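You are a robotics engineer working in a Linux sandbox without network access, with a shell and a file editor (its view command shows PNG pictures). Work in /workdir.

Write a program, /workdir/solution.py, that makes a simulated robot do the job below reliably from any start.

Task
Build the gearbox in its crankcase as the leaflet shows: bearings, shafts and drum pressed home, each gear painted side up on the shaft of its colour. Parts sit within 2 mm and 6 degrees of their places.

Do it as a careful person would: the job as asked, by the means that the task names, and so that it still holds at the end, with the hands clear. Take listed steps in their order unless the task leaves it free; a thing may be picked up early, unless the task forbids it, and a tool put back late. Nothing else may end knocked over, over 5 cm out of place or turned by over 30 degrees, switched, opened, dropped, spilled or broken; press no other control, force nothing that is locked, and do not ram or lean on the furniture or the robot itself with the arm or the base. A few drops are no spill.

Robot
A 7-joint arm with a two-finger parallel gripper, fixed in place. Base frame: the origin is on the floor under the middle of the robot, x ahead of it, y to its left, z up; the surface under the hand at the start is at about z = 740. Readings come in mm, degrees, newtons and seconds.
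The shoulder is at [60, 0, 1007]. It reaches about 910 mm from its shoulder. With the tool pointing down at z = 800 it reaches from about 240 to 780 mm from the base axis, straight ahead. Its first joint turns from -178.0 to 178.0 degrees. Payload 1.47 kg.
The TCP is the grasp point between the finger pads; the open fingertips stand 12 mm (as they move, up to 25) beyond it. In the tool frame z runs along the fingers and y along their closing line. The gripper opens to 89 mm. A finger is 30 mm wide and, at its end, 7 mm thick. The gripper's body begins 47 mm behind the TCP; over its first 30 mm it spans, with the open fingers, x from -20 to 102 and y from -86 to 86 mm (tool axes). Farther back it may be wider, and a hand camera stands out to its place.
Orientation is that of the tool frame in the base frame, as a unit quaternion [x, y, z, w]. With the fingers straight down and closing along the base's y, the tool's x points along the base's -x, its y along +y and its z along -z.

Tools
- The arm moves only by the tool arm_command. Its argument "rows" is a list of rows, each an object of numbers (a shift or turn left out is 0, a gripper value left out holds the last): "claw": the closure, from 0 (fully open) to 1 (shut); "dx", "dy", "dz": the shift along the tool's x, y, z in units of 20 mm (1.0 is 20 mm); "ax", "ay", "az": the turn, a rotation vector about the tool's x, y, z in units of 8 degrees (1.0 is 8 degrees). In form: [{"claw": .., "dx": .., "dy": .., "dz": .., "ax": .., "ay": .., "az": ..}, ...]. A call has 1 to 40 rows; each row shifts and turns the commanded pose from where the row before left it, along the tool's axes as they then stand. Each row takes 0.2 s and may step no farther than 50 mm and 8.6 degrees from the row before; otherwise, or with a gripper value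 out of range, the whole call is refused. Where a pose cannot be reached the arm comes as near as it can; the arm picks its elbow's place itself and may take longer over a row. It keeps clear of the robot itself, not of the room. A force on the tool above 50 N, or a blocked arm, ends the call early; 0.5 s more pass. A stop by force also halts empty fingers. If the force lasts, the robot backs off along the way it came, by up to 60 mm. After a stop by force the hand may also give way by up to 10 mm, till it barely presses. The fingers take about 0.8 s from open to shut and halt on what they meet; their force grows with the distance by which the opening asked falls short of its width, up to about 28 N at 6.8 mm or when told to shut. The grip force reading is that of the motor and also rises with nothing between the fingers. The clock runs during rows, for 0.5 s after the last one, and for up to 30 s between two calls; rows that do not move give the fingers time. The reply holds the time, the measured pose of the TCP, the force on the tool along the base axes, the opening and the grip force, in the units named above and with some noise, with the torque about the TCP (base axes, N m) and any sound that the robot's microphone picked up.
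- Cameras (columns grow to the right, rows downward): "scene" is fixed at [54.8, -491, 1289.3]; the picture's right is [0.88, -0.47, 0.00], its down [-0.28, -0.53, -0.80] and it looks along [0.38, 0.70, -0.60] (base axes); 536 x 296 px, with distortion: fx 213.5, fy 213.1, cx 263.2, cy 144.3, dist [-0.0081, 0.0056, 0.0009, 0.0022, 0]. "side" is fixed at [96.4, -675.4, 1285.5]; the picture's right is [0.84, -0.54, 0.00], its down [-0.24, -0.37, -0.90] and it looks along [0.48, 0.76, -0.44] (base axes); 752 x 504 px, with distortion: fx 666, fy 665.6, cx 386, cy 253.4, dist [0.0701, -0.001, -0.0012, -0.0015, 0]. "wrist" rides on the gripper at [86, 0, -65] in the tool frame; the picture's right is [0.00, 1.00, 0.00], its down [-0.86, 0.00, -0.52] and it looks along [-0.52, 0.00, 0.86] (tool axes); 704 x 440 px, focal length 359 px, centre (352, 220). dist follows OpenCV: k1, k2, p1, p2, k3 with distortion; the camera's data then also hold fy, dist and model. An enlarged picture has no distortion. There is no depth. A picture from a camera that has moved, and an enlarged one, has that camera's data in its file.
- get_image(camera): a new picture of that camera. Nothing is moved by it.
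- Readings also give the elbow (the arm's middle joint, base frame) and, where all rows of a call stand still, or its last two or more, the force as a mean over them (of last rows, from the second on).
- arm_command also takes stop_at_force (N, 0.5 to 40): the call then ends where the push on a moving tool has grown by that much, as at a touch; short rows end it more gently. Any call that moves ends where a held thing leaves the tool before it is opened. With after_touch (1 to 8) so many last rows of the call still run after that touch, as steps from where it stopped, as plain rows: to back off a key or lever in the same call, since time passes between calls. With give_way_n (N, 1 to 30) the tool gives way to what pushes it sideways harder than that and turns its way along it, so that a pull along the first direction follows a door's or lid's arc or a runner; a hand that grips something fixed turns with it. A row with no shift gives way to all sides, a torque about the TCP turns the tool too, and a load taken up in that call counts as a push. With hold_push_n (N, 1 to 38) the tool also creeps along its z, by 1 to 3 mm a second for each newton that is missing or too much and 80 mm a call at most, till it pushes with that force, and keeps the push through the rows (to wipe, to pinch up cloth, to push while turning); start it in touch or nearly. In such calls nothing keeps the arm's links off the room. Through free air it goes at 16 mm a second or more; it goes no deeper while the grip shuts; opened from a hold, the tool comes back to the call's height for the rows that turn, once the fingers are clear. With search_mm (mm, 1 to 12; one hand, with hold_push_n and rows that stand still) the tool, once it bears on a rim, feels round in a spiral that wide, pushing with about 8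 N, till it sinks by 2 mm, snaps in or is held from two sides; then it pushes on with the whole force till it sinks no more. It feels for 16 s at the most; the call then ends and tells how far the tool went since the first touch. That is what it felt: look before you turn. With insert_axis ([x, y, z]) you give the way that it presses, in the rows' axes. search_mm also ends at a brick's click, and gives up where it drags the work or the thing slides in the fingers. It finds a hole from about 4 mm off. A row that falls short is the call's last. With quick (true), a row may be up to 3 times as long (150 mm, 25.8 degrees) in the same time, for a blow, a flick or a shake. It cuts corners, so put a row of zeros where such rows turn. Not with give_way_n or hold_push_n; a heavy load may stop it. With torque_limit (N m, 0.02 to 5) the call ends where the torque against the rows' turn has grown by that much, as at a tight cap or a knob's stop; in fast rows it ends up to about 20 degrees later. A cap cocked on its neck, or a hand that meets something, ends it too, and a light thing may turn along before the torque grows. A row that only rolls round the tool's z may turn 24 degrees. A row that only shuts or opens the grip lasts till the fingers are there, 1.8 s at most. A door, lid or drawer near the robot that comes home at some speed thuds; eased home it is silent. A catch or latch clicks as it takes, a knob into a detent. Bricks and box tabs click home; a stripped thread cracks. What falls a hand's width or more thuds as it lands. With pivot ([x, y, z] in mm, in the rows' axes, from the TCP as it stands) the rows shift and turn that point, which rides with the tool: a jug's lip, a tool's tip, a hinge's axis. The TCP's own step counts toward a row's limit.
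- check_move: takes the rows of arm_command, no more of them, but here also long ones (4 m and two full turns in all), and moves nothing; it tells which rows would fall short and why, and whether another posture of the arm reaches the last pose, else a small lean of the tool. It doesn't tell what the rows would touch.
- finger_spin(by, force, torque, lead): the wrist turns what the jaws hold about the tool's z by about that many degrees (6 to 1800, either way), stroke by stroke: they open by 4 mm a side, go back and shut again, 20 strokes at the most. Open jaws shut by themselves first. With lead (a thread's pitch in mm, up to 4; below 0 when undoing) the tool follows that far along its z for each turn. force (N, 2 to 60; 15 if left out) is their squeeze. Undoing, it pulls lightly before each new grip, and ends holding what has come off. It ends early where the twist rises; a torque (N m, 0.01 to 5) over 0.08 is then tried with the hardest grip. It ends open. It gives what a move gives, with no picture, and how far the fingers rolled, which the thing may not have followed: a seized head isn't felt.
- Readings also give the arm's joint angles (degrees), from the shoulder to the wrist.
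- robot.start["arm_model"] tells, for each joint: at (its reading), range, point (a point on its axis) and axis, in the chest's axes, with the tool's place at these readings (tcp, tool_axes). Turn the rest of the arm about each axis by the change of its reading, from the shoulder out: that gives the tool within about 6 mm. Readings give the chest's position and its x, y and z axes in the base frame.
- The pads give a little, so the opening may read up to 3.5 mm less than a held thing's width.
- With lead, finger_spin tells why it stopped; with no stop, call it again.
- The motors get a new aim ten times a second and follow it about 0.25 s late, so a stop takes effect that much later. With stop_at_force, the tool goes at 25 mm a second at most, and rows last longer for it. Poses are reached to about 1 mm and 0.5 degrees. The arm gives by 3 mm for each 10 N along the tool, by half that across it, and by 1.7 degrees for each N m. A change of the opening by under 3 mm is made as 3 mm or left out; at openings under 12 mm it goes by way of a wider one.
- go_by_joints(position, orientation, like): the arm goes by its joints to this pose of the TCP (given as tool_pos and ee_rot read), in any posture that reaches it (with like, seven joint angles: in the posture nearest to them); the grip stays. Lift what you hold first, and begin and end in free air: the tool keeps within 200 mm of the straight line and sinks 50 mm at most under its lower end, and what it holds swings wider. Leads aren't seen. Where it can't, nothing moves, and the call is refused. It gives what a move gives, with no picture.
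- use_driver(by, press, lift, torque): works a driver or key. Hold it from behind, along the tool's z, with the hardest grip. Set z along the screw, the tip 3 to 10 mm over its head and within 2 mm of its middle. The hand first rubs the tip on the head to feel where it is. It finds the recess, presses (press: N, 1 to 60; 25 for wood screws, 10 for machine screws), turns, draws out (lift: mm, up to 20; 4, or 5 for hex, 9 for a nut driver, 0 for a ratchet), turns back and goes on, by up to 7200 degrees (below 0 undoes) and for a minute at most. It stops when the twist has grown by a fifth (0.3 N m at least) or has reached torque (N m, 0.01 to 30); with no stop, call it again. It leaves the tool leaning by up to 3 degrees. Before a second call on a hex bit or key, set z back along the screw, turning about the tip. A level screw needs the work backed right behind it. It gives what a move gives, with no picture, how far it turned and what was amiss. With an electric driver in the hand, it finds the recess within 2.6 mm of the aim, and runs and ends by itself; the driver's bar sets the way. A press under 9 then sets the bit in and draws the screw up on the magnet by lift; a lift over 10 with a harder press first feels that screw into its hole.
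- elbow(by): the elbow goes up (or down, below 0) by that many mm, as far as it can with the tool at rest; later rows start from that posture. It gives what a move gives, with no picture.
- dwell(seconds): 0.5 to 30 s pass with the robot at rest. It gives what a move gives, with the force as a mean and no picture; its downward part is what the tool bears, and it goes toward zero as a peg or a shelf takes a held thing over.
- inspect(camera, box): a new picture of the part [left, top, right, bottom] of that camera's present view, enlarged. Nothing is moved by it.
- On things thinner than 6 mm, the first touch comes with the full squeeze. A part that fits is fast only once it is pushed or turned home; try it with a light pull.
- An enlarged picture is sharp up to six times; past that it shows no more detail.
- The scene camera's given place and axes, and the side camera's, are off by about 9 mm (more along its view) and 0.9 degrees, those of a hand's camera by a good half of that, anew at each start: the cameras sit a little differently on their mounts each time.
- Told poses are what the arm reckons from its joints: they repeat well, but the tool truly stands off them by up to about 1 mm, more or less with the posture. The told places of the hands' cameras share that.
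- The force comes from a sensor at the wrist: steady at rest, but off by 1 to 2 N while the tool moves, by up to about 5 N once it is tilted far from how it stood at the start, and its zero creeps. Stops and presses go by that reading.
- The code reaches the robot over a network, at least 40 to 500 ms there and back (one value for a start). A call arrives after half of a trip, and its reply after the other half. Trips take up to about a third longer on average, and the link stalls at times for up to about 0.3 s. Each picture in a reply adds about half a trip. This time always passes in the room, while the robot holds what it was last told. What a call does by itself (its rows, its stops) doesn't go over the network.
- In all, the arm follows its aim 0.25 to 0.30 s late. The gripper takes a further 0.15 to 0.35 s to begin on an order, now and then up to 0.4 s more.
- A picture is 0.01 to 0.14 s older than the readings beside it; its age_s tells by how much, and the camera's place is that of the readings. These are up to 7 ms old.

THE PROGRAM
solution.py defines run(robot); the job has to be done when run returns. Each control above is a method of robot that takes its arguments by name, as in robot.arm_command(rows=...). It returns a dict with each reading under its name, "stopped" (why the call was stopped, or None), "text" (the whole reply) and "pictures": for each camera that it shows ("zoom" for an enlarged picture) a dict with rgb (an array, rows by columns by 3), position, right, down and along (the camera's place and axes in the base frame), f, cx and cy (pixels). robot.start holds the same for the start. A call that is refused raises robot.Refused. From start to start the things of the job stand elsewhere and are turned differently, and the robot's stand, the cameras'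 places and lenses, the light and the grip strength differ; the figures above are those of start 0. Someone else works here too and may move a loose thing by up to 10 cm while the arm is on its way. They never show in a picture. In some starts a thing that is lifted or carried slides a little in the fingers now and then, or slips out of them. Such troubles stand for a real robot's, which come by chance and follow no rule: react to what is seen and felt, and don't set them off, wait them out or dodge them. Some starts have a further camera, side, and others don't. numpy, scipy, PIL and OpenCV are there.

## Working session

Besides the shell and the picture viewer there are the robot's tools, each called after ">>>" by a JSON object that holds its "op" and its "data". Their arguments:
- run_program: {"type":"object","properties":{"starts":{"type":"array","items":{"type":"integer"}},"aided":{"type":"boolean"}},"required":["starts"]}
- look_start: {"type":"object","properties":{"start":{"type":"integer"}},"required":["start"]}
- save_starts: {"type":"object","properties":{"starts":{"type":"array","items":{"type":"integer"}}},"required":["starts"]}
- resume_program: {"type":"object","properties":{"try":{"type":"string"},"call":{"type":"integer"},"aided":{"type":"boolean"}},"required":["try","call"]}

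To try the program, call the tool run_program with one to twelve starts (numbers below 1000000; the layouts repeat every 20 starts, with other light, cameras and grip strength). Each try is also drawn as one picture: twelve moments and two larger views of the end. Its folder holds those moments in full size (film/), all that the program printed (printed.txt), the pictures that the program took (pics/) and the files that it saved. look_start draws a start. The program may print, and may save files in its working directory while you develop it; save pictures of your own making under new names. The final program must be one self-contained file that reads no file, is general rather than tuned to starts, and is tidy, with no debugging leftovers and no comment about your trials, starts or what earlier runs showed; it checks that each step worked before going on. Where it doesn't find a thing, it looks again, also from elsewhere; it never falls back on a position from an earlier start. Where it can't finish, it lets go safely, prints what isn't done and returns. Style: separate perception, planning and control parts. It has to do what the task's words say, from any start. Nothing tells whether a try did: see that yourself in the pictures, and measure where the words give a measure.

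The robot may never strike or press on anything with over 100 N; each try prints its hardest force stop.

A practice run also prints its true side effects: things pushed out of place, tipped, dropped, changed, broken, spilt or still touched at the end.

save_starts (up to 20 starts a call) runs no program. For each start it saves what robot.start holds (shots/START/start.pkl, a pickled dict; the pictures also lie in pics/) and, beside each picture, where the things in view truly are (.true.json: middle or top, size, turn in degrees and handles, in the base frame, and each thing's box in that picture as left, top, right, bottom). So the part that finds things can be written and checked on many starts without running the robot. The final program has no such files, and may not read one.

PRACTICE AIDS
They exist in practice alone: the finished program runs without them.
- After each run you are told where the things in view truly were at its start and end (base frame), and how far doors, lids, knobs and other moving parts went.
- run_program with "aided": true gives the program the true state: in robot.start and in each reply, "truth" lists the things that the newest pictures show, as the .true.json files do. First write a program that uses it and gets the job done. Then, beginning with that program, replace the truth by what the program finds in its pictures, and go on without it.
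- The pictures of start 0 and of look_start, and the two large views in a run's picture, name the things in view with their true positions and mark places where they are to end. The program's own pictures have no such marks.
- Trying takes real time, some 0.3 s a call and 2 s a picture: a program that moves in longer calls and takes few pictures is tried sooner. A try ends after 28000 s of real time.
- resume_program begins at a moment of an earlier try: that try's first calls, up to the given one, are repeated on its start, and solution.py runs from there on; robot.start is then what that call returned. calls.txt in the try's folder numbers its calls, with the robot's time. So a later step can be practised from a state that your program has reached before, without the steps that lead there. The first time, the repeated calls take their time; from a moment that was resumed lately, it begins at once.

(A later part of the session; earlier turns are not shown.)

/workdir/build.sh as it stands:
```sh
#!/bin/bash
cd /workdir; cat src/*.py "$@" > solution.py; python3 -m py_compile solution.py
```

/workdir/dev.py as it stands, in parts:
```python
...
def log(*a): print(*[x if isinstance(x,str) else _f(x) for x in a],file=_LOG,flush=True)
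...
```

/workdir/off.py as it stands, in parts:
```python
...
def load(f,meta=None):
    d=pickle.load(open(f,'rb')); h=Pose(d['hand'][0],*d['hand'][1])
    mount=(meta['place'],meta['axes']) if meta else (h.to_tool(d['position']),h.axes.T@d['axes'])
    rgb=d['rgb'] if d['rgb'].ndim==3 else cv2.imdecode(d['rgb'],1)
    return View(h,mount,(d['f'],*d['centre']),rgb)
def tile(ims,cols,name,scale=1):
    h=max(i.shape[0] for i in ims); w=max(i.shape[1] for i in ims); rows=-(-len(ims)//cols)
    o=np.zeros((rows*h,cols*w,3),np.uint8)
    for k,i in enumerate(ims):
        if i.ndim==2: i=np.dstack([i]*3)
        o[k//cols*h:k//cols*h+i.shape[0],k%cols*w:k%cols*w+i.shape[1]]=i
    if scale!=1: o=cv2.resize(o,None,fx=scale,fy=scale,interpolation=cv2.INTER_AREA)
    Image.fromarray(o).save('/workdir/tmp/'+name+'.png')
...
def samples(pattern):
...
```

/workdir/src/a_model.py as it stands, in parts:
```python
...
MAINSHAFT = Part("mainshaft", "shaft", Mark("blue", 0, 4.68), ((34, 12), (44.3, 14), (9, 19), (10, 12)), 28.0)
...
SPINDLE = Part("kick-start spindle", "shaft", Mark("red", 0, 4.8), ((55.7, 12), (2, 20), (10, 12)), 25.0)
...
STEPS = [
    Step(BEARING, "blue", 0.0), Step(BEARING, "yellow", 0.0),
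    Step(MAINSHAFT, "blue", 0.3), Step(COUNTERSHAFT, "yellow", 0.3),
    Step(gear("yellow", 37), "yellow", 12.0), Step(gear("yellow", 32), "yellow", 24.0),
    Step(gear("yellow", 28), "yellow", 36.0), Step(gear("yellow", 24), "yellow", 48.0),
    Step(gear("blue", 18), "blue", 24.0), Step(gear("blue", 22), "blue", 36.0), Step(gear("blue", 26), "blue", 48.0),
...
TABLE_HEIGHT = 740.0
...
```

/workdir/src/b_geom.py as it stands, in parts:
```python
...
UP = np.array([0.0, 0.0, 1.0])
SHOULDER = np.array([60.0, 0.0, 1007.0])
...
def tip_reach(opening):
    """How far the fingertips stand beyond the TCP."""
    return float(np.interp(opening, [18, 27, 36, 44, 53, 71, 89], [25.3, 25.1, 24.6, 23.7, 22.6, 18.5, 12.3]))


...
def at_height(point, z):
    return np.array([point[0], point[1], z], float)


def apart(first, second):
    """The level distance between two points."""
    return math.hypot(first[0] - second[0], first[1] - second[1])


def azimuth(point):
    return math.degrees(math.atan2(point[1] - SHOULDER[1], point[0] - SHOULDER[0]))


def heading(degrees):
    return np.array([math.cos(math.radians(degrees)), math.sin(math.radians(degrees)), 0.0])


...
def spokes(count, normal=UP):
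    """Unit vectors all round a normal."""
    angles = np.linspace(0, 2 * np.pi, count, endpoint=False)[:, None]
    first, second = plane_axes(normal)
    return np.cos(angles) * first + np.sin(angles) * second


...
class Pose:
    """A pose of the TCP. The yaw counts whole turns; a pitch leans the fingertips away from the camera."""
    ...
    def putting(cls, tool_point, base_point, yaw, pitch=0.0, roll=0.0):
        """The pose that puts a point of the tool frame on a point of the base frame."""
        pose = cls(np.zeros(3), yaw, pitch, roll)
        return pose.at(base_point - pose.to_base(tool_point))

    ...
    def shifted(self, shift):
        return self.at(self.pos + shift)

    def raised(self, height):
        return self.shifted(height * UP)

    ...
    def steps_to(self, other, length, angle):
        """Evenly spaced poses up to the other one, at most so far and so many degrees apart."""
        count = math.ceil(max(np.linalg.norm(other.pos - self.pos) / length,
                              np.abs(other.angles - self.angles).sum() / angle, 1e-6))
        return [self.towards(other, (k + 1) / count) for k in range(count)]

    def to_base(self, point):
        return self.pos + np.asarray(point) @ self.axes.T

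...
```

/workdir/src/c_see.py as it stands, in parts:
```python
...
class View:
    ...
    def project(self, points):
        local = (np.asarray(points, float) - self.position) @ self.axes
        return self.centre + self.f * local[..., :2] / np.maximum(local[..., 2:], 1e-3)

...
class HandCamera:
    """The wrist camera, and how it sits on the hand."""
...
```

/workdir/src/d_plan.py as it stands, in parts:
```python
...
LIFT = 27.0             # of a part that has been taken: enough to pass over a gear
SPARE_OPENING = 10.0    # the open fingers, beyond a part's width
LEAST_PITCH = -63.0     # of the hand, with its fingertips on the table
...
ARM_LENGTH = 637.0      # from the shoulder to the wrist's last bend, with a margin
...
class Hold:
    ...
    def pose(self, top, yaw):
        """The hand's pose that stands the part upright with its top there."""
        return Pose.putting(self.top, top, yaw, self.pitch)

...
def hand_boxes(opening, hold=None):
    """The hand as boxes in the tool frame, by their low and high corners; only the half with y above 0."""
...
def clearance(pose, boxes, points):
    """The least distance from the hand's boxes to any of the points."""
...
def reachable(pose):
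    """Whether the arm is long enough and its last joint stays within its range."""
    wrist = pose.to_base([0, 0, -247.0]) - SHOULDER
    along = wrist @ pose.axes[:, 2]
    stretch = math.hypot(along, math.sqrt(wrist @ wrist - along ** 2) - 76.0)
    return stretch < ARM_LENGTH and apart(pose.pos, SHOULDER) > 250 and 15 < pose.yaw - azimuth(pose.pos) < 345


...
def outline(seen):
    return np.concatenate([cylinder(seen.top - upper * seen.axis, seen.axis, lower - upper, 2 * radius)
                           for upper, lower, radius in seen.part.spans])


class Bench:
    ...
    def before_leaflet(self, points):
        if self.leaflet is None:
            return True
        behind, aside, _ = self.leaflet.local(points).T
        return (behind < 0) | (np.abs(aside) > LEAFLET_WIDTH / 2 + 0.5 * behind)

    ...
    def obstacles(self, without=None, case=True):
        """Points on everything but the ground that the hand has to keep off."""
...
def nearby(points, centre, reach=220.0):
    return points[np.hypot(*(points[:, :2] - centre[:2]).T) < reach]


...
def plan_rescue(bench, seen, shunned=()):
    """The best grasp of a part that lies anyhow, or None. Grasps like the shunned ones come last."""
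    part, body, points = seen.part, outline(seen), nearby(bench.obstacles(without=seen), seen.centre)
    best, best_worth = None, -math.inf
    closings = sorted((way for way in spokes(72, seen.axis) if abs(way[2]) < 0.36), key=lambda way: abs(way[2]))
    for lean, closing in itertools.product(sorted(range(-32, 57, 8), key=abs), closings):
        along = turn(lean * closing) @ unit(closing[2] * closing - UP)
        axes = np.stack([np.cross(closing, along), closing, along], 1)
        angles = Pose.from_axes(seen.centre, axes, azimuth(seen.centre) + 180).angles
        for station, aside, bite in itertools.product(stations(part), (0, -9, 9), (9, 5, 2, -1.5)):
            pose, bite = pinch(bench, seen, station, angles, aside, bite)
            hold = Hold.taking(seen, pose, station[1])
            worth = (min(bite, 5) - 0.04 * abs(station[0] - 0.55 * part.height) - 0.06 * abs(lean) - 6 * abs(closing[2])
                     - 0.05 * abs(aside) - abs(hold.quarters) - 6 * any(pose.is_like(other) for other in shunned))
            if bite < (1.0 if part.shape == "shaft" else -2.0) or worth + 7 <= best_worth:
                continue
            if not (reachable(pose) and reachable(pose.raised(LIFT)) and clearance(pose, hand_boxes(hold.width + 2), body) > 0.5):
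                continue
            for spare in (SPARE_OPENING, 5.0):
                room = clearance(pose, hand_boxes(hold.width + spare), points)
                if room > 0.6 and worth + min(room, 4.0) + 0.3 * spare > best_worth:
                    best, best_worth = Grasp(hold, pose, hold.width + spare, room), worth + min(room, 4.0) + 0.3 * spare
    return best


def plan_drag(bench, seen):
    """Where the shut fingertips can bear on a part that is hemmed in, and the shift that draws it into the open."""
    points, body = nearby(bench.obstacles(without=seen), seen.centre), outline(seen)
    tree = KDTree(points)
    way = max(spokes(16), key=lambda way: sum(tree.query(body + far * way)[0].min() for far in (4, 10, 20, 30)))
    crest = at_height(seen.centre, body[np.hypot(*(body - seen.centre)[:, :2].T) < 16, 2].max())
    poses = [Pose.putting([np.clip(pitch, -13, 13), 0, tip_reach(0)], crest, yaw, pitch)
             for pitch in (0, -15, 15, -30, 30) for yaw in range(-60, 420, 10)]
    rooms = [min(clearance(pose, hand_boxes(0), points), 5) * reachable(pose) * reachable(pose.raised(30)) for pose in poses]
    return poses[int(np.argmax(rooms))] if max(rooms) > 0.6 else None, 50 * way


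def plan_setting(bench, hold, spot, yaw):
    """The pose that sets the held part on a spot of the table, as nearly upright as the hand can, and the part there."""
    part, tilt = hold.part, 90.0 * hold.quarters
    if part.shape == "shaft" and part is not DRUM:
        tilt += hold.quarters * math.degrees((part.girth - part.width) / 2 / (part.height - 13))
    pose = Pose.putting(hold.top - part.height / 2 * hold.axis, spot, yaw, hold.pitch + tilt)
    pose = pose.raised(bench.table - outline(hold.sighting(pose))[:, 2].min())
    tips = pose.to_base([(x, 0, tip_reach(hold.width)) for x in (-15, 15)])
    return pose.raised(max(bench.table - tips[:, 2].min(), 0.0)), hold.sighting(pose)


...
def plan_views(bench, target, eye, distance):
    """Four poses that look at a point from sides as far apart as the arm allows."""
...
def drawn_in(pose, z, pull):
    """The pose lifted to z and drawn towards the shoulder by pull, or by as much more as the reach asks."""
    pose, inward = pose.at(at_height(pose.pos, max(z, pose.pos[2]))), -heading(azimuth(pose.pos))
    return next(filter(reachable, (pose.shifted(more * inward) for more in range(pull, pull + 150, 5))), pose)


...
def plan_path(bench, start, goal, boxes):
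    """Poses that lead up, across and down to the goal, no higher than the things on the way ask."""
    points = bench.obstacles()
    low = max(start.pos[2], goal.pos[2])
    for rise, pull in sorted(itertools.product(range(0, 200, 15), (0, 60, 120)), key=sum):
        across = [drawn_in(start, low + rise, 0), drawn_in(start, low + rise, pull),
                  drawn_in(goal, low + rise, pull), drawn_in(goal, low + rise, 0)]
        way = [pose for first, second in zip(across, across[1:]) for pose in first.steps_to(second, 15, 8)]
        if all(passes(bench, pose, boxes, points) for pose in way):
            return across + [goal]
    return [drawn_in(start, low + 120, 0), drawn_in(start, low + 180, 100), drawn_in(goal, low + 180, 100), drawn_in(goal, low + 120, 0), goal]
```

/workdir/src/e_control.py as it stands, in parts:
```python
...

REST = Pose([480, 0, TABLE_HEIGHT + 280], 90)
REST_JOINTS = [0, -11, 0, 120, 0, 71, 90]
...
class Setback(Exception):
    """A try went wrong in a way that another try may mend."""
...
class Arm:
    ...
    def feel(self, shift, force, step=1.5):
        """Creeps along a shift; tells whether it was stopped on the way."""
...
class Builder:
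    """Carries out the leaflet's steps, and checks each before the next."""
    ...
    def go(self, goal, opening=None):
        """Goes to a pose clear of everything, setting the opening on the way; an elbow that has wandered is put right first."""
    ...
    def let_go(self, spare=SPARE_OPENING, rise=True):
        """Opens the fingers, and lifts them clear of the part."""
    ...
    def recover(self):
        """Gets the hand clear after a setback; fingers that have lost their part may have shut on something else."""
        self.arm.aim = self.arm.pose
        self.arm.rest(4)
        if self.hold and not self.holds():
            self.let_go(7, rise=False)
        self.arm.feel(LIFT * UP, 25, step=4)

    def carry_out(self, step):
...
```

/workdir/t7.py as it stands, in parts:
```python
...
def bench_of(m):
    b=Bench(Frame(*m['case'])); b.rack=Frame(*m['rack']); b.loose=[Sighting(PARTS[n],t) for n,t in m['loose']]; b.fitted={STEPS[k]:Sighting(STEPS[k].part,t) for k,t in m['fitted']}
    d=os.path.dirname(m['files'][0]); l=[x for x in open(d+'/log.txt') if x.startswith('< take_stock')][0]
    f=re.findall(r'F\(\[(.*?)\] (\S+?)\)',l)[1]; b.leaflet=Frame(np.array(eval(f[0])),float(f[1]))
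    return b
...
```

```bash
cd /workdir && python3 - <<'E'
p='src/d_plan.py'; s=open(p).read()
a=s.index('def plan_drag'); b=s.index('def plan_setting')
s=s[:a]+'''def plan_drag(bench, seen):
    """Where the shut fingertips can bear on a part that is hemmed in or far out, or None; and the shift that frees it."""
    points, body, boxes = nearby(bench.obstacles(without=seen), seen.centre), outline(seen), hand_boxes(0)
    tree = KDTree(points)

    def gain(shift):
        room = sum(min(tree.query(body + share * shift)[0].min(), 20) for share in (0.08, 0.2, 0.4, 0.6))
        return room - max(apart(seen.centre + shift, SHOULDER) - 700, 0)

    def worth(pose):
        return min(clearance(pose, boxes, points), 5) + 0.3 * min(clearance(pose.shifted(shift), boxes, points), 5)

    shift = max(50 * spokes(16), key=gain)
    middles = [seen.centre + share * seen.part.height * seen.axis for share in (0, 0.33, -0.33)]
    crests = [at_height(middle, body[np.hypot(*(body - middle)[:, :2].T) < 16, 2].max()) for middle in middles]
    poses = [Pose.putting([np.clip(pitch, -13, 13), 0, tip_reach(0)], crest, yaw, pitch)
             for crest in crests for pitch in (0, -15, 15, -30, 30, -45, -60) for yaw in range(-60, 420, 10)]
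    poses = [pose for pose in poses if reachable(pose) and reachable(pose.raised(30)) and clearance(pose, boxes, points) > 0.6]
    return max(poses, key=worth, default=None), shift


'''+s[b:]
open(p,'w').write(s)
E
time python3 t8.py v; python3 t4.py | tail -4
```

```text
DDGGGGGGGGGGDGGGGGGGGGGGGDGGGDGGGGGGGDDGGD 5
0 D [ 781. -113.  748.] -30 [-35.  35.] 3
1 D [799. -54. 749.] -60 [-35. -35.] 3
12 D [ 825. -297.  749.] -30 [-35.  35.] 2
25 D [ 809. -327.  749.] -30 [-35.  35.] 2
29 D [ 781. -152.  750.] -30 [-46.  19.] 3
37 D [ 796. -350.  749.] -60 [-19.  46.] 2
38 D [ 823. -363.  749.] -60 [-35.  35.] 2
41 D [ 807. -325.  749.] -30 [ 0. 50.] 2
24_3 mainshaf [ 781. -113.  748.] NONE [230. -30.   0.] [-35.  35.   0.] [ 0.4  -0.91 -0.07] 3s
25_5 kick-sta [ 734. -101.  751.] NONE [ 80. -15.   0.] [-19.  46.   0.] [0.99 0.13 0.04] 5s
26_3 mainshaf [799. -54. 749.] NONE [210. -60.   0.] [-35. -35.  -0.] [ 0.79 -0.6  -0.09] 3s
(array([436.30186612, -52.88577836, 740.50063443]), 82) 0.6697661876678467 7755
real	0m42.221s
user	1m18.962s
sys	0m0.117s
```

```bash
cd /workdir && sed -i 's/sorted(range(-32, 57, 8), key=abs), closings/sorted(range(-32, 33, 8), key=abs), closings/' src/d_plan.py; cat slip.py force.py; cat sum.sh; python3 t8.py | head -1
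```

```text
# ---- dev: injected drops
_S=dict(rng=None,t=None,hold=None,now=0,n=0)
_T=[0,6.5]
_P={'bearing':0.5,'shaft':0.6,'gear':0.3}
def _CALL(s,k,kw):
    b=_B[0] if _B else None
    if _S['rng'] is None: _S['rng']=np.random.default_rng(int(s.start['pictures']['wrist']['rgb'].sum()))
    rng=_S['rng']
    if not(b and b.hold): _S['hold']=None; _S['t']=None
    elif _S['hold'] is None:
        _S['hold']=1; _S['t']=_S['now']+rng.uniform(*_T) if b.trust and _S['n']!=len(b.bench.fitted)+1 and rng.random()<_P[b.hold.part.shape] else None
        if _S['t']: _S['n']=len(b.bench.fitted)+1
    if k=='arm_command' and _S['t'] is not None and 'search_mm' not in kw and _S['t']<_S['now']+0.2*len(kw['rows'])+0.5:
        rows=kw['rows']; j=int(np.clip((_S['t']-_S['now'])/0.2,0,len(rows)-1)); _S['t']=None
        c=1-min(b.hold.width+14,89)/89
        rows=rows[:j]+[dict(r,claw=c) for r in (rows[j:]+[{}]*3)[:3]]+[dict(claw=c)]*2
        log('INJECT'); r1=s._r.arm_command(**dict(kw,rows=rows[:40]))
        r=dict(s._r.arm_command(rows=[dict(claw=1.0)]*3)); r['stopped']='the held thing left the tool'
    else: r=getattr(s._r,k)(**kw)
    _S['now']=r.get('time_s',_S['now'])
    return r


# ---- dev: force the rare branches
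_pr=plan_rescue; _seen=set()
def plan_rescue(bench,seen,shunned=()):
    if len(bench.fitted) not in _seen and not bench.case.covers(CASE_OUTLINE,seen.centre): _seen.add(len(bench.fitted)); return None
    return _pr(bench,seen,shunned)
_P.update(bearing=0.0,shaft=1.0,gear=0.0)
_fin=Builder.finish
def _finish(s,step,**k):
    _fin(s,step,**k)
    if step is STEPS[-1] or step is STEPS[2]: s.arm.popped=True
Builder.finish=_finish
_T[:]=[0.3,2.2]
#!/bin/bash
# one line a step: holds, stops, searches, snaps
for d in "$@"; do echo "== $d"; python3 - $d <<'P'
import re,sys
L=open(sys.argv[1]+'/log.txt').read().split('\n'); cur=None; out=[]; h0=None; fmax=0
import os
V=os.environ.get('V')
for l in L:
    if l.startswith('> carry_out'): cur=[l.split(None,2)[2],False]; out.append(cur); continue
    if cur is None:
        if 'RAISED' in l or 'Error' in l: print(l)
        continue
    m=re.match(r'< grip None H\(\[(.*?)\] p(\S+)',l)
    if m: h0=[float(x) for x in m[1].split(',')]+[float(m[2])]; cur.append('p%s'%m[2])
    m=re.match(r'< check_hold \S+ H\(\[(.*?)\] p(\S+)',l)
    if m and h0:
        h=[float(x) for x in m[1].split(',')]+[float(m[2])]; d=[a-b for a,b in zip(h,h0)]
        cur.append('d(%.1f %.1f %.1f %.0f)'%tuple(d))
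        if max(map(abs,d[:3]))>1 or abs(d[3])>1.5: cur[1]=True
    if 'RAISED' in l:
        e='!'+re.sub(r"Setback\(.|a move ended early: |the |fingers|gear with \d+ teeth|.\)$",'',l[l.index('RAISED')+7:])[:50]
        if cur[-1]!=e: cur.append(e); cur[1]=True
    if 'search=' in l: cur.append('search'+(re.search(r'touch: (.*)',l) or [0,''])[1][:24].replace(' ','')); cur[1]|=bool(V)
    m=re.search(r'F \[\S+,\S+,(\S+?)\].*heard: (.*)',l)
    if m: cur.append('%s@%s'%(m[2][:30],m[1])); cur[1]|=not m[2].startswith('snap')
    if l.startswith('< press False'): cur.append('NOSNAP'); cur[1]=True
    if l.startswith(('> take_stock','> park','> rescue','> drag','> hunt')): cur.append(l.split()[1].upper()); cur[1]=True
    if l.startswith('< see_home None'): cur.append('NOTHOME'); cur[1]=True
    m=re.match(r'< examine S\(.*?(\[.*)\)',l)
    if m: cur.append('X'+re.sub(r'(\d\d+)\.\d',r'\1',m[1]))
    if l.startswith('INJECT'): cur.append('INJ')
    if 'Error' in l: cur.append(l); cur[1]=True
for c in out:
    if c[1] and any(x[0] in '!HPNTR' or 'pop' in x for x in c[2:]) or V: print('  ',c[0],(' '.join(c[2:]) if V else re.sub(r'!held thing left tool | d\([^)]*\)| p-?0\.0','',' '+' '.join(c[2:])).replace('TAKE_STOCK','TS'))[:600])
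print('   steps',len(out),'searches',sum('search=' in l for l in L),'resets',sum(' go_ ' in l for l in L),'J',max(abs(int(x)) for x in re.findall(r' J(-?\d+)/',' '.join(L))),'reach',sum('out of reach' in l for l in L))
P
done
DDGGGGGGGGGGDGGGGGGGGGDGGDGGGDGGGGGGGDDGGD 4
```

```bash
cd /workdir && cat > far.py <<'E'


# ---- dev: lay shafts down far out, and force a drag
_pr=plan_rescue; _seen=set(); _laid=set()
def plan_rescue(bench,seen,shunned=()):
    if len(bench.fitted) not in _seen and seen.part.shape=='shaft': _seen.add(len(bench.fitted)); return None
    return _pr(bench,seen,shunned)
_take=Builder.take
def _t(s,seen,grasp):
    _take(s,seen,grasp)
    if seen.part in (MAINSHAFT,SPINDLE) and seen.part not in _laid:
        _laid.add(seen.part); h=s.hold
        foot=np.array([820,-385,s.bench.table+9]) if seen.part is MAINSHAFT else np.array([850,-260,s.bench.table+9])
        p=Pose.putting(h.top-h.part.height*h.axis,foot,azimuth(foot)+(125 if seen.part is MAINSHAFT else 130),-55)
        log('INJECT')
        s.go(p.raised(40)); s.arm.feel(-40*UP,3); s.let_go(20); raise Setback('laid down')
Builder.take=_t
STEPS_ALL=STEPS
E
./build.sh dev.py far.py
```

```text
(no output)
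```

>>> {"op": "run_program", "data": {"starts": [140,141]}}

```text
start 140: the program ran to its end; ended at 839 s after 387 calls; force stops 0; side effects: none; picture: runs/022_start140/film.png
truly, at the start (base frame, mm): biggest yellow-ringed gear middle [729.0, 323.0, 746.0], turned -121.0 degrees; big yellow-ringed gear middle [517.0, 132.0, 746.0], turned -128.0 degrees; small yellow-ringed gear middle [585.0, 210.0, 746.0], turned -95.0 degrees; smallest yellow-ringed gear middle [510.0, 366.0, 746.0], turned -124.0 degrees; small blue-ringed gear middle [609.0, -93.0, 746.0], turned -81.0 degrees; medium blue-ringed gear middle [538.0, 280.0, 746.0], turned -55.0 degrees; big blue-ringed gear middle [532.0, -48.0, 746.0], turned -76.0 degrees; red-ringed gear middle [676.0, -320.0, 746.0], turned -88.0 degrees; gearbox bearing middle [686.0, -114.0, 745.0], turned -112.0 degrees; gearbox bearing middle [452.0, -139.0, 745.0], turned -71.0 degrees; mainshaft middle [740.0, -140.0, 793.0], turned -90.0 degrees; countershaft middle [740.0, -190.0, 787.0], turned -90.0 degrees; kick-start spindle middle [740.0, -240.0, 778.0], turned -90.0 degrees; shift drum middle [740.0, -295.0, 782.0], turned -90.0 degrees
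truly, at the end (base frame, mm): biggest yellow-ringed gear middle [635.0, 37.0, 803.0], turned -91.0 degrees; big yellow-ringed gear middle [635.0, 37.0, 815.0], turned -165.0 degrees; small yellow-ringed gear middle [635.0, 37.0, 827.0], turned -62.0 degrees; smallest yellow-ringed gear middle [635.0, 37.0, 839.0], turned -125.0 degrees; small blue-ringed gear middle [635.0, 75.0, 815.0], turned -78.0 degrees; medium blue-ringed gear middle [635.0, 75.0, 827.0], turned -55.0 degrees; big blue-ringed gear middle [635.0, 75.0, 839.0], turned -46.0 degrees; red-ringed gear middle [676.0, -320.0, 746.0], turned -88.0 degrees; gearbox bearing middle [635.0, 75.0, 790.0], turned 10.0 degrees; gearbox bearing middle [635.0, 37.0, 790.0], turned -72.0 degrees; mainshaft middle [635.0, 75.0, 834.0], turned -90.0 degrees; countershaft middle [635.0, 37.0, 828.0], turned -110.0 degrees; kick-start spindle middle [807.0, -258.0, 748.0], turned -121.0 degrees; shift drum middle [740.0, -295.0, 782.0], turned -90.0 degrees
Trying again: a move fell short.
Trying again: the yellow gear with 28 teeth did not come up in the fingers.
Trying again: a move ended early (stopped in row 6: the held thing left the tool).
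Trying again: a move fell short.
Trying again: a move fell short.
Trying again: a move fell short.
Trying again: a move fell short.
Trying again: a move fell short.
Trying again: a move fell short.
Trying again: a move fell short.
Trying again: a move fell short.
Trying again: a move fell short.
Trying again: a move fell short.
Trying again: a move fell short.
Trying again: a move fell short.
Trying again: a move fell short.
Trying again: a move fell short.
Trying again: a move fell short.
Trying again: a move fell short.
Trying again: a move fell short.
Trying again: a move fell short.
Trying again: a move fell short.
Trying again: a move fell short.
Trying again: a move fell short.
Trying again: a move fell short.
Stopped: the kick-start spindle could not be fitted. Not fitted: kick-start spindle, red gear with 20 teeth, shift drum.
The hand could not be taken clear.

start 141: the program ran to its end; ended at 782 s after 361 calls; force stops 0; side effects: none; picture: runs/022_start141/film.png
truly, at the start (base frame, mm): biggest yellow-ringed gear middle [690.0, 370.0, 746.0], turned -70.0 degrees; big yellow-ringed gear middle [538.0, 172.0, 746.0], turned -69.0 degrees; small yellow-ringed gear middle [681.0, 265.0, 746.0], turned -81.0 degrees; smallest yellow-ringed gear middle [571.0, 387.0, 746.0], turned -97.0 degrees; small blue-ringed gear middle [636.0, -168.0, 746.0], turned -77.0 degrees; medium blue-ringed gear middle [528.0, 327.0, 746.0], turned -110.0 degrees; big blue-ringed gear middle [656.0, -99.0, 746.0], turned -108.0 degrees; red-ringed gear middle [526.0, -192.0, 746.0], turned -105.0 degrees; gearbox bearing middle [526.0, -116.0, 745.0], turned -59.0 degrees; gearbox bearing middle [605.0, -233.0, 745.0], turned -97.0 degrees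; mainshaft middle [740.0, -140.0, 793.0], turned -90.0 degrees; countershaft middle [740.0, -190.0, 787.0], turned -90.0 degrees; kick-start spindle middle [740.0, -240.0, 778.0], turned -90.0 degrees; shift drum middle [740.0, -295.0, 782.0], turned -90.0 degrees
truly, at the end (base frame, mm): biggest yellow-ringed gear middle [635.0, 37.0, 803.0], turned -45.0 degrees; big yellow-ringed gear middle [635.0, 38.0, 815.0], turned -87.0 degrees; small yellow-ringed gear middle [635.0, 37.0, 827.0], turned -81.0 degrees; smallest yellow-ringed gear middle [635.0, 37.0, 839.0], turned -97.0 degrees; small blue-ringed gear middle [635.0, 75.0, 815.0], turned -80.0 degrees; medium blue-ringed gear middle [635.0, 75.0, 827.0], turned -110.0 degrees; big blue-ringed gear middle [635.0, 75.0, 839.0], turned -107.0 degrees; red-ringed gear middle [526.0, -192.0, 746.0], turned -105.0 degrees; gearbox bearing middle [635.0, 37.0, 790.0], turned -58.0 degrees; gearbox bearing middle [635.0, 75.0, 790.0], turned -97.0 degrees; mainshaft middle [635.0, 75.0, 834.0], turned -80.0 degrees; countershaft middle [635.0, 37.0, 828.0], turned -132.0 degrees; kick-start spindle middle [831.0, -217.0, 748.0], turned -161.0 degrees; shift drum middle [740.0, -295.0, 782.0], turned -90.0 degrees
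Trying again: a move fell short.
Trying again: laid down.
Trying again: a move fell short.
Trying again: a move fell short.
Trying again: a move fell short.
Trying again: a move fell short.
Trying again: a move fell short.
Trying again: a move fell short.
Trying again: a move fell short.
Trying again: a move fell short.
Trying again: a move fell short.
Trying again: a move fell short.
Trying again: a move fell short.
Trying again: a move fell short.
Trying again: a move fell short.
Trying again: a move fell short.
Trying again: a move fell short.
Trying again: a move fell short.
Trying again: a move fell short.
Trying again: a move fell short.
Trying again: a move fell short.
Trying again: a move fell short.
Trying again: a move fell short.
Trying again: a move fell short.
Trying again: a move fell short.
Stopped: the kick-start spindle could not be fitted. Not fitted: kick-start spindle, red gear with 20 teeth, shift drum.
The hand could not be taken clear.
```

```bash
cd /workdir && cat f.sh; grep -n "INJECT\|RAISED" runs/022_start141/log.txt | cut -c1-110 | head -14; n=$(grep -n INJECT runs/022_start141/log.txt | tail -1 | cut -d: -f1); sed -n "$n,+44p" runs/022_start141/log.txt | cut -c1-250
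```

```text
#!/bin/bash
# f.sh rundir pattern before [after] [nth]
n=$(grep -n "$2" $1/log.txt | sed -n "${5:-1}p" | cut -d: -f1); sed -n "$((n-$3)),$((n+${4:-0}))p" $1/log.txt | grep -v "^    view\| ins$\| get$\|^< measure_mark\|^< find_stray" | sed 's/mean force.*heard/heard/; s/mean force.*//; s/; the commanded pos.*//; s/the force on the tool changed.*/TOUCH/; s/-0\.0\b/0/g; s/\.0\b//g; s/stopped in row/r/; s/ arm / /' | cut -c1-${W:-150}; echo
177:INJECT
524:INJECT
548:< examine RAISED Setback('a move fell short')
549:< hunt RAISED Setback('a move fell short')
550:< locate RAISED Setback('a move fell short')
557:< examine RAISED Setback('a move fell short')
558:< hunt RAISED Setback('a move fell short')
559:< locate RAISED Setback('a move fell short')
566:< examine RAISED Setback('a move fell short')
567:< hunt RAISED Setback('a move fell short')
568:< locate RAISED Setback('a move fell short')
575:< examine RAISED Setback('a move fell short')
576:< hunt RAISED Setback('a move fell short')
577:< locate RAISED Setback('a move fell short')
INJECT
  #267 623 arm  n19 P[829.1,-210.2,831.6][111.5,-55.1,-0.4] F [-0.4,0.0,-0.7] w 12.00 J31/75  mean force: [-0.4, -0.04, -0.73] stops so far: 1
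  #268 624 arm  n3 P[829.2,-210.1,831.7][111.5,-55.1,-0.4] F [-0.4,0.0,-0.7] w 12.00 J31/75  mean force: [-0.4, -0.01, -0.67] stops so far: 1
  #269 626 arm  n5 P[829.9,-209.0,830.5][111.5,-55.1,-0.4] F [-0.4,-0.1,-0.7] w 12.00 J30/75  mean force: [-0.42, -0.12, -0.64] stops so far: 1
  #270 632 arm stop_a=3 n27 P[829.6,-208.4,792.0][111.5,-55.1,-0.4] F [-0.4,-0.1,-0.8] w 12.00 J29/79  stops so far: 1
  #271 635 arm  n4 P[829.7,-208.3,792.2][111.7,-54.8,-0.0] F [-0.3,-0.2,-0.1] w 31.60 J29/79  mean force: [-0.36, -0.17, -0.31] stops so far: 1
  #272 637 arm  n6 P[830.0,-208.0,834.8][111.8,-54.7,0.1] F [-0.4,-0.3,-0.2] w 31.60 J30/74  mean force: [-0.45, -0.22, -0.1] stops so far: 1
  #273 638 arm  n3 P[829.9,-208.1,834.8][111.8,-54.7,0.1] F [-0.3,-0.1,-0.2] w 31.60 J30/74  mean force: [-0.35, -0.22, -0.26] stops so far: 1
  #274 640 arm  n5 P[829.2,-208.9,833.8][111.4,-55.1,-0.4] F [-0.4,-0.1,0.0] w 31.60 J31/74  mean force: [-0.4, -0.07, -0.06] stops so far: 1
> recover 
  #275 642 arm  n4 P[829.2,-208.9,833.8][111.4,-55.1,-0.4] F [-0.4,-0.1,-0.1] w 31.60 J31/74  mean force: [-0.4, -0.06, -0.04] stops so far: 1
  #276 644 arm stop_a=25 n7 P[828.9,-209.0,860.7][111.5,-55.1,-0.4] F [-0.5,-0.1,-0.2] w 31.60 J31/72  stops so far: 1
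> hunt  kick-start spindle>red
> examine  kick-start spindle>red [840.31,-234.97,771.19] 130
  #277 646 arm  n2 P[828.9,-209.2,872.3][111.4,-55.1,-0.4] F [-0.5,-0.1,-0.3] w 31.60 J31/70  stops so far: 1
  #278 656 arm  n40 P[763.5,-236.8,871.8][0.2,20.0,-0.3] F [-0.3,-0.2,-0.3] w 88.80 J21/54  mean force: [0.03, -0.19, -0.1] stops so far: 1
  #279 get
    view 57 examine
  #280 657 arm  n2 P[764.1,-236.0,898.1][0.2,20.0,-0.3] F [-0.2,0.1,-0.1] w 88.80 J21/52  stops so far: 1
  #281 660 arm  n10 P[748.2,-290.6,897.3][29.9,19.7,-0.1] F [-0.2,-0.1,-0.2] w 88.80 J7/59  mean force: [-0.26, 0.0, -0.15] stops so far: 1
  #282 get
    view 58 examine
  #283 663 arm  n6 P[720.1,-278.4,1017.8][29.9,19.7,-0.1] F [-0.2,-0.3,-0.1] w 88.80 J7/49  stops so far: 1
  #284 667 arm  n40 P[662.0,-236.8,1077.9][66.3,19.7,-0.1] F [-0.4,0.0,-0.5] w 88.80 J-3/54  out of reach, approached as far as the arm can: row 12 (row 12: the arm is stretched; short by 2.0 mm and 4.0 degrees) stops so far: 1
< examine RAISED Setback('a move fell short')
< hunt RAISED Setback('a move fell short')
< locate RAISED Setback('a move fell short')
> recover 
  #285 668 arm  n4 P[661.8,-237.0,1077.5][66.1,19.9,-0.0] F [-0.1,-0.1,0.0] w 88.80 J-3/53  mean force: [-0.12, -0.12, -0.04] stops so far: 1
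  #286 670 arm stop_a=25 n7 P[660.7,-236.5,1083.7][65.8,20.1,-0.1] F [-0.4,-0.1,-0.2] w 88.80 J-4/53  out of reach, approached as far as the arm can: row 3 (row 3: the arm is stretched; short by 5.0 mm and 0.0 degrees) stops so far: 1
> hunt  kick-start spindle>red
> examine  kick-start spindle>red [840.31,-234.97,771.19] 130
  #287 671 arm  n5 P[660.0,-236.3,1086.8][65.3,20.1,-0.3] F [-0.1,-0.1,-0.1] w 88.80 J-4/53  out of reach, approached as far as the arm can: row 1 (row 1: the arm is stretched; short by 27.0 mm and 0.0 degrees) stops so far: 1
< examine RAISED Setback('a move fell short')
< hunt RAISED Setback('a move fell short')
< locate RAISED Setback('a move fell short')
> recover 
  #288 673 arm  n4 P[660.0,-236.2,1086.7][65.3,20.1,-0.2] F [0.1,-0.1,-0.2] w 88.80 J-4/52  mean force: [-0.03, -0.1, -0.23] stops so far: 1
  #289 674 arm stop_a=25 n7 P[658.5,-236.5,1090.0][65.3,20.1,-0.3] F [0.0,-0.1,-0.3] w 88.80 J-4/51  out of reach, approached as far as the arm can: row 2 (row 2: the arm is stretched; short by 5.0 mm and 0.0 degrees) stops so far: 1
> hunt  kick-start spindle>red
> examine  kick-start spindle>red [840.31,-234.97,771.19] 130
  #290 676 arm  n5 P[658.0,-236.5,1091.7][65.4,20.1,-0.4] F [-0.3,0.0,-0.5] w 88.80 J-4/51  out of reach, approached as far as the arm can: row 1 (row 1: the arm is stretched; short by 28.0 mm and 0.0 degrees) stops so far: 1
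< examine RAISED Setback('a move fell short')
< hunt RAISED Setback('a move fell short')
< locate RAISED Setback('a move fell short')
```

```bash
cd /workdir && cat > t9.py <<'E'
exec(open('t7.py').read().split("if __name__")[0])
from multiprocessing import Pool
M=[m for m in samples('runs/01[34]_*') if m['id'][4:] in R]
def over(pose):
    w=pose.to_base([0,0,-247.0])-SHOULDER; a=w@pose.axes[:,2]
    return math.hypot(a,math.sqrt(w@w-a*a)-76)-ARM_LENGTH
def one(k):
    rng=np.random.default_rng(k); b=bench_of(M[rng.integers(len(M))]); pts=b.obstacles()
    c=at_height(SHOULDER+rng.uniform(350,820)*heading(rng.uniform(-35,40)),b.table+25)
    if not b.before_leaflet(c): return None
    ps=[REST]+plan_views(b,c,HandCamera.NOMINAL[0],230)+[REST]; boxes=hand_boxes(89); o,cl,near,yw,top=-99,99,999,99,0
    for a,g in zip(ps,ps[1:]):
        path=[a]+plan_path(b,a,g,boxes); way=[p for x,y in zip(path,path[1:]) for p in x.steps_to(y,15,8)]
        o=max(o,*map(over,way)); cl=min(cl,*[clearance(p,boxes,pts) for p in way]); near=min(near,*[apart(p.pos,SHOULDER) for p in way])
        yw=min(yw,*[180-abs(p.yaw-azimuth(p.pos)-180) for p in way]); top=max(top,*[p.pos[2] for p in way])
    return c.round(),round(o),round(cl),round(near),round(yw),round(top),len(ps)-2
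with Pool(2) as p: out=[o for o in p.map(one,range(120)) if o]
A=np.array([o[1:] for o in out]); print(len(out),'over',np.sort(A[:,0])[-10:],'clear',np.sort(A[:,1])[:6],'near',A[:,2].min(),'yaw',A[:,3].min(),'top',A[:,4].max(),'views',A[:,5].min())
E
python3 t9.py
python3 - <<'E'
p='/workdir/src/d_plan.py'; s=open(p).read()
a=s.index('    return [drawn_in(start, low + 120, 0)')
s=s[:a]+'''    return way_up(start) + way_up(goal)[::-1] + [goal]


def way_up(pose):
    """Poses that lead from a pose to where the hand is above everything, and may turn freely."""
    hub = Pose(at_height(SHOULDER + 450 * heading(azimuth(pose.pos)), CRUISE), pose.yaw)
    return [drawn_in(pose, CRUISE - 130, 0), drawn_in(pose, CRUISE, 0), hub]


'''
s=s.replace('range(pull, pull + 150, 5)','range(pull, pull + 250, 5)')
s=s.replace('''SPARE_OPENING = 10.0 ''','''CRUISE = TABLE_HEIGHT + 280     # a height at which the hand and what it holds pass over the case and the rack
SPARE_OPENING = 10.0 ''')
open(p,'w').write(s)
p='/workdir/src/e_control.py'; s=open(p).read()
s=s.replace('TABLE_HEIGHT + 280','CRUISE')
s=s.replace('''        self.arm.feel(LIFT * UP, 25, step=4)
''','''        if self.arm.pose.pos[2] < CRUISE - LIFT:
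            self.arm.feel(LIFT * UP, 25, step=4)
''')
open(p,'w').write(s)
E
python3 t9.py; grep -n "fell short" -B6 runs/022_start141/log.txt | head -1; sed -n 177,186p runs/022_start141/log.txt | cut -c1-230
```

```text
116 over [  0   0   0  79  79  80  82  83 101 103] clear [13 14 16 23 23 25] near 338 yaw 15 top 1083 views 4
116 over [0 0 0 0 0 0 0 0 0 0] clear [13 14 16 23 23 25] near 338 yaw 15 top 1020 views 4
542-  #280 657 arm  n2 P[764.1,-236.0,898.1][0.2,20.0,-0.3] F [-0.2,0.1,-0.1] w 88.80 J21/52  stops so far: 1
INJECT
  #86 190 arm  n26 P[803.3,-304.8,861.7][98.3,-55.1,-0.1] F [-0.4,0.3,-0.8] w 11.20 J14/83  out of reach, approached as far as the arm can: row 22 (row 22: the arm is stretched; short by 19.0 mm and 0.0 degrees)
  #87 192 arm  n3 P[803.1,-305.2,861.4][98.3,-55.0,0.0] F [-0.3,0.0,-1.2] w 11.20 J14/83  mean force: [-0.26, 0.05, -1.26]
  #88 193 arm  n5 P[803.3,-305.9,857.9][98.3,-55.1,-0.1] F [-0.2,-0.1,-1.6] w 11.20 J15/82  out of reach, approached as far as the arm can: row 1 (row 1: the arm is stretched; short by 16.0 mm and 0.0 degrees)
> recover 
  #89 194 arm  n4 P[803.5,-305.6,857.7][98.3,-55.1,-0.1] F [-0.2,-0.1,-1.5] w 11.20 J15/82  mean force: [-0.31, -0.08, -1.48]
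  #90 197 arm stop_a=25 n7 P[803.3,-305.0,885.6][98.3,-54.9,-0.1] F [-0.3,-0.3,-1.3] w 11.20 J18/78 
> fit_shaft  mainshaft>blue 89.85
> hover_over  mainshaft>blue 89.85 16
  #91 202 arm  n23 P[635.5,75.4,901.2][89.8,-0.0,0.2] F [-0.1,0.0,-1.3] w 11.20 J7/24  mean force: [-0.04, -0.06, -1.53]
```

```bash
cd /workdir && sed -i 's/\[820,-385,/[800,-385,/; s/(125 if seen.part is MAINSHAFT else 130)/(140 if seen.part is MAINSHAFT else 130)/' far.py && ./build.sh dev.py far.py
```

```text
(no output)
```

>>> {"op": "run_program", "data": {"starts": [140,141]}}

```text
start 140: the program ran to its end; ended at 435 s after 176 calls; force stops 0; side effects: none; picture: runs/023_start140/film.png
truly, at the start (base frame, mm): biggest yellow-ringed gear middle [729.0, 323.0, 746.0], turned -121.0 degrees; big yellow-ringed gear middle [517.0, 132.0, 746.0], turned -128.0 degrees; small yellow-ringed gear middle [585.0, 210.0, 746.0], turned -95.0 degrees; smallest yellow-ringed gear middle [510.0, 366.0, 746.0], turned -124.0 degrees; small blue-ringed gear middle [609.0, -93.0, 746.0], turned -81.0 degrees; medium blue-ringed gear middle [538.0, 280.0, 746.0], turned -55.0 degrees; big blue-ringed gear middle [532.0, -48.0, 746.0], turned -76.0 degrees; red-ringed gear middle [676.0, -320.0, 746.0], turned -88.0 degrees; gearbox bearing middle [686.0, -114.0, 745.0], turned -112.0 degrees; gearbox bearing middle [452.0, -139.0, 745.0], turned -71.0 degrees; mainshaft middle [740.0, -140.0, 793.0], turned -90.0 degrees; countershaft middle [740.0, -190.0, 787.0], turned -90.0 degrees; kick-start spindle middle [740.0, -240.0, 778.0], turned -90.0 degrees; shift drum middle [740.0, -295.0, 782.0], turned -90.0 degrees
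truly, at the end (base frame, mm): biggest yellow-ringed gear middle [729.0, 323.0, 746.0], turned -121.0 degrees; big yellow-ringed gear middle [517.0, 132.0, 746.0], turned -128.0 degrees; small yellow-ringed gear middle [585.0, 210.0, 746.0], turned -95.0 degrees; smallest yellow-ringed gear middle [510.0, 366.0, 746.0], turned -124.0 degrees; small blue-ringed gear middle [609.0, -93.0, 746.0], turned -81.0 degrees; medium blue-ringed gear middle [538.0, 280.0, 746.0], turned -55.0 degrees; big blue-ringed gear middle [532.0, -48.0, 746.0], turned -76.0 degrees; red-ringed gear middle [676.0, -320.0, 746.0], turned -88.0 degrees; gearbox bearing middle [635.0, 75.0, 790.0], turned 14.0 degrees; gearbox bearing middle [635.0, 37.0, 790.0], turned -72.0 degrees; mainshaft middle [780.0, -314.0, 748.0], turned 13.0 degrees; countershaft middle [740.0, -190.0, 787.0], turned -90.0 degrees; kick-start spindle middle [740.0, -240.0, 778.0], turned -90.0 degrees; shift drum middle [740.0, -295.0, 782.0], turned -90.0 degrees
Trying again: laid down.
Stopped: the mainshaft was not found. Not fitted: mainshaft, countershaft, yellow gear with 37 teeth, yellow gear with 32 teeth, yellow gear with 28 teeth, yellow gear with 24 teeth, blue gear with 18 teeth, blue gear with 22 teeth, blue gear with 26 teeth, kick-start spindle, red gear with 20 teeth, shift drum.

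start 141: the program ran to its end; ended at 3627 s after 1099 calls; force stops 0; side effects: none; picture: runs/023_start141/film.png
truly, at the start (base frame, mm): biggest yellow-ringed gear middle [690.0, 370.0, 746.0], turned -70.0 degrees; big yellow-ringed gear middle [538.0, 172.0, 746.0], turned -69.0 degrees; small yellow-ringed gear middle [681.0, 265.0, 746.0], turned -81.0 degrees; smallest yellow-ringed gear middle [571.0, 387.0, 746.0], turned -97.0 degrees; small blue-ringed gear middle [636.0, -168.0, 746.0], turned -77.0 degrees; medium blue-ringed gear middle [528.0, 327.0, 746.0], turned -110.0 degrees; big blue-ringed gear middle [656.0, -99.0, 746.0], turned -108.0 degrees; red-ringed gear middle [526.0, -192.0, 746.0], turned -105.0 degrees; gearbox bearing middle [526.0, -116.0, 745.0], turned -59.0 degrees; gearbox bearing middle [605.0, -233.0, 745.0], turned -97.0 degrees; mainshaft middle [740.0, -140.0, 793.0], turned -90.0 degrees; countershaft middle [740.0, -190.0, 787.0], turned -90.0 degrees; kick-start spindle middle [740.0, -240.0, 778.0], turned -90.0 degrees; shift drum middle [740.0, -295.0, 782.0], turned -90.0 degrees
truly, at the end (base frame, mm): biggest yellow-ringed gear middle [690.0, 370.0, 746.0], turned -70.0 degrees; big yellow-ringed gear middle [538.0, 172.0, 746.0], turned -69.0 degrees; small yellow-ringed gear middle [681.0, 265.0, 746.0], turned -81.0 degrees; smallest yellow-ringed gear middle [571.0, 387.0, 746.0], turned -97.0 degrees; small blue-ringed gear middle [636.0, -168.0, 746.0], turned -77.0 degrees; medium blue-ringed gear middle [528.0, 327.0, 746.0], turned -110.0 degrees; big blue-ringed gear middle [656.0, -99.0, 746.0], turned -108.0 degrees; red-ringed gear middle [526.0, -192.0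, 746.0], turned -105.0 degrees; gearbox bearing middle [635.0, 37.0, 790.0], turned -59.0 degrees; gearbox bearing middle [635.0, 75.0, 790.0], turned -97.0 degrees; mainshaft middle [778.0, -310.0, 748.0], turned 18.0 degrees; countershaft middle [740.0, -190.0, 787.0], turned -90.0 degrees; kick-start spindle middle [740.0, -240.0, 778.0], turned -90.0 degrees; shift drum middle [740.0, -295.0, 782.0], turned -88.0 degrees
Trying again: laid down.
Stopped: . Not fitted: mainshaft, countershaft, yellow gear with 37 teeth, yellow gear with 32 teeth, yellow gear with 28 teeth, yellow gear with 24 teeth, blue gear with 18 teeth, blue gear with 22 teeth, blue gear with 26 teeth, kick-start spindle, red gear with 20 teeth, shift drum.
1307, in go
    arm.move(*path)
    ~~~~~~~~^^^^^^^
  File "solution.py", line 1215, in move
    self._follow(poses, step, rest)
    ~~~~~~~~~~~~^^^^^^^^^^^^^^^^^^^
  File "solution.py", line 1207, in _follow
    self._send(path[first:first + 40])
    ~~~~~~~~~~^^^^^^^^^^^^^^^^^^^^^^^^
  File "solution.py", line 1191, in _send
    self._read(self.robot.arm_command(rows=rows, **options), path[-1].yaw)
               ~~~~~~~~~~~~~~~~~~~~~~^^^^^^^^^^^^^^^^^^^^^^
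  File "solution.py", line 1750, in f
    s.n+=1; assert s.n<1100; r=_CALL(s,k,kw); s.last=r
                   ^^^^^^^^
AssertionError
```

```bash
cd /workdir && ./sum.sh runs/023_*; grep -n "^> drag" runs/023_start141/log.txt | head -3; W=170 ./f.sh runs/023_start141 "^> drag" 0 12 1;  W=170 ./f.sh runs/023_start141 "^> drag" 0 12 3
```

```text
== runs/023_start140
   mainshaft>blue  INJ HUNT X[779,-313,748] 0.43 ax[-0.19,0.98,-0.04] TS X[695,86,787] 0.46 ax[0.03,-1.0,-0.04] TS X[695,59,787] 0.41 ax[0.03,-1.0,-0.06] TS X[576,39,787] 0.39 ax[-0.01,1.0,0.01] !Unfinished('mainshaft was not found
   steps 3 searches 0 resets 2 J 56 reach 0
== runs/023_start141
   mainshaft>blue  INJ HUNT X[780,-313,747] 0.53 ax[-0.17,0.98,-0.06] TS X[576,78,787] 0.53 ax[-0.03,-1.0,-0.02] TS X[577,82,791] 0.50 ax[0.05,-1.0,-0.07] TS X[643,-43,787] 0.42 ax[-1.0,0.02,-0.02] RESCUE DRAG HUNT X[776,-310,748] 0.68 ax[-0.17,0.98,-0.04] TS X[694,51,787] 0.46 ax[-0.03,-1.0,0.09] TS X[578,37,788] 0.47 ax[-0.02,1.0,-0.02] TS X[576,76,787] 0.47 ax[-0.02,-1.0,0.01] RESCUE DRAG HUNT X[776,-310,747] 0.70 ax[-0.16,0.99,-0.03] RESCUE DRAG HUNT X[777,-310,746] 0.68 ax[-0.15,0.99,-0.04] TS X[576,80,787] 0.46 ax[-0.01,-1.0,0.0] TS X[531,-193,758] 0.45 ax[0.29,-0.08,0.95] TS X[576,81,787] 0.46 ax[-0.0,-1
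   steps 3 searches 0 resets 28 J 168 reach 0
325:> drag  S(mainshaft [780.0,-313.8,747.7] 0.53 ax[-0.17,0.98,-0.06])
468:> drag  S(mainshaft [776.7,-310.3,748.0] 0.68 ax[-0.17,0.98,-0.04])
497:> drag  S(mainshaft [776.7,-310.4,747.8] 0.70 ax[-0.16,0.99,-0.03])
> drag  S(mainshaft [780,-313.8,747.7] 0.53 ax[-0.17,0.98,-0.06])
  #174 451  n32 P[784.6,-343.9,808.1][120.3,-29.8,0] F [-0.4,-0.1,-0.4] w 0.00 J8/68  
  #175 457 stop_a=4 n24 P[786.1,-344.3,786.8][120.3,-29.9,-0.1] F [-1.2,0.5,3] w 0.00 J8/70 
  #176 461 stop_a=12 n17 P[739.1,-324.6,784.3][120.5,-29.8,0] F [-0.3,-0.1,-0.3] w 0.00 J12/56 
  #177 463  n5 P[738.9,-325.1,814.2][120.3,-29.8,0] F [-0.3,0,-0.2] w 0.00 J12/53  
> hunt  mainshaft>blue
> examine  mainshaft>blue [780.04,-313.82,747.66] 130
  #178 465  n5 P[739,-325,917.4][119.8,-29.9,-0.2] F [-0.3,-0.2,-0.3] w 0.00 J11/44 
  #179 473  n33 P[702.5,-314.8,916.6][0.1,7.8,-0.2] F [-0.4,-0.3,-0.3] w 88.80 J9/52  
  #181 477  n13 P[714.8,-353.2,872.3][30.1,19.9,0] F [-0.4,-0.3,-0.3] w 88.80 J0/59  

> drag  S(mainshaft [776.7,-310.4,747.8] 0.70 ax[-0.16,0.99,-0.03])
  #276 808  n40 P[780.9,-340.9,858.7][120.4,-30,0.2] F [-0.7,-0.2,-0.1] w 0.00 J19/65 
  #277 810  n6 P[781.2,-341.9,806.3][120.5,-30.2,0.2] F [-0.3,-0.1,-0.3] w 0.00 J19/70  
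  #278 816 stop_a=4 n24 P[781.7,-341.9,786.7][120.4,-30,0.2] F [-0.6,-0.1,0.5] w 0.00 J18/72 r 24: TOUCH
  #279 820 stop_a=12 n17 P[735,-322.2,787.7][120,-30.1,0.2] F [-0.1,-0.1,-0.1] w 0.00 J27/60 
  #280 822  n5 P[734.7,-322.6,817.5][120,-30.1,0.2] F [-0.3,0.1,-0.3] w 0.00 J27/57  
> hunt  mainshaft>blue
> examine  mainshaft>blue [776.66,-310.39,747.81] 130
  #281 824  n5 P[735.1,-322.8,917.7][120,-30.1,0.2] F [-0.2,-0.2,-0.3] w 0.00 J28/49 
  #282 833  n33 P[699,-312.1,917.6][0.2,7.9,0] F [-0.2,0,-0.3] w 88.80 J20/56  
  #284 837  n13 P[711.2,-349.7,872.7][30,19.9,-0.1] F [-0.2,0,-0.1] w 88.80 J9/61  
```

```bash
cd /workdir && cat > t10.py <<'E'
exec(open('off.py').read())
d=sys.argv[1]; fs=sorted(glob.glob(d+'/v*_examine.pkl'))[:4]; c=np.array(eval(sys.argv[2])); ims=[]
for f in fs:
    v=load(f); p=v.project(c).astype(int); x,y=np.clip(p[0]-130,0,704-260),np.clip(p[1]-90,0,440-180); ims.append(v.rgb[y:y+180,x:x+260])
tile(ims,2,'a',1.6)
E
python3 t10.py runs/023_start140 "[780,-314,748]"
```

```text
(no output)
```

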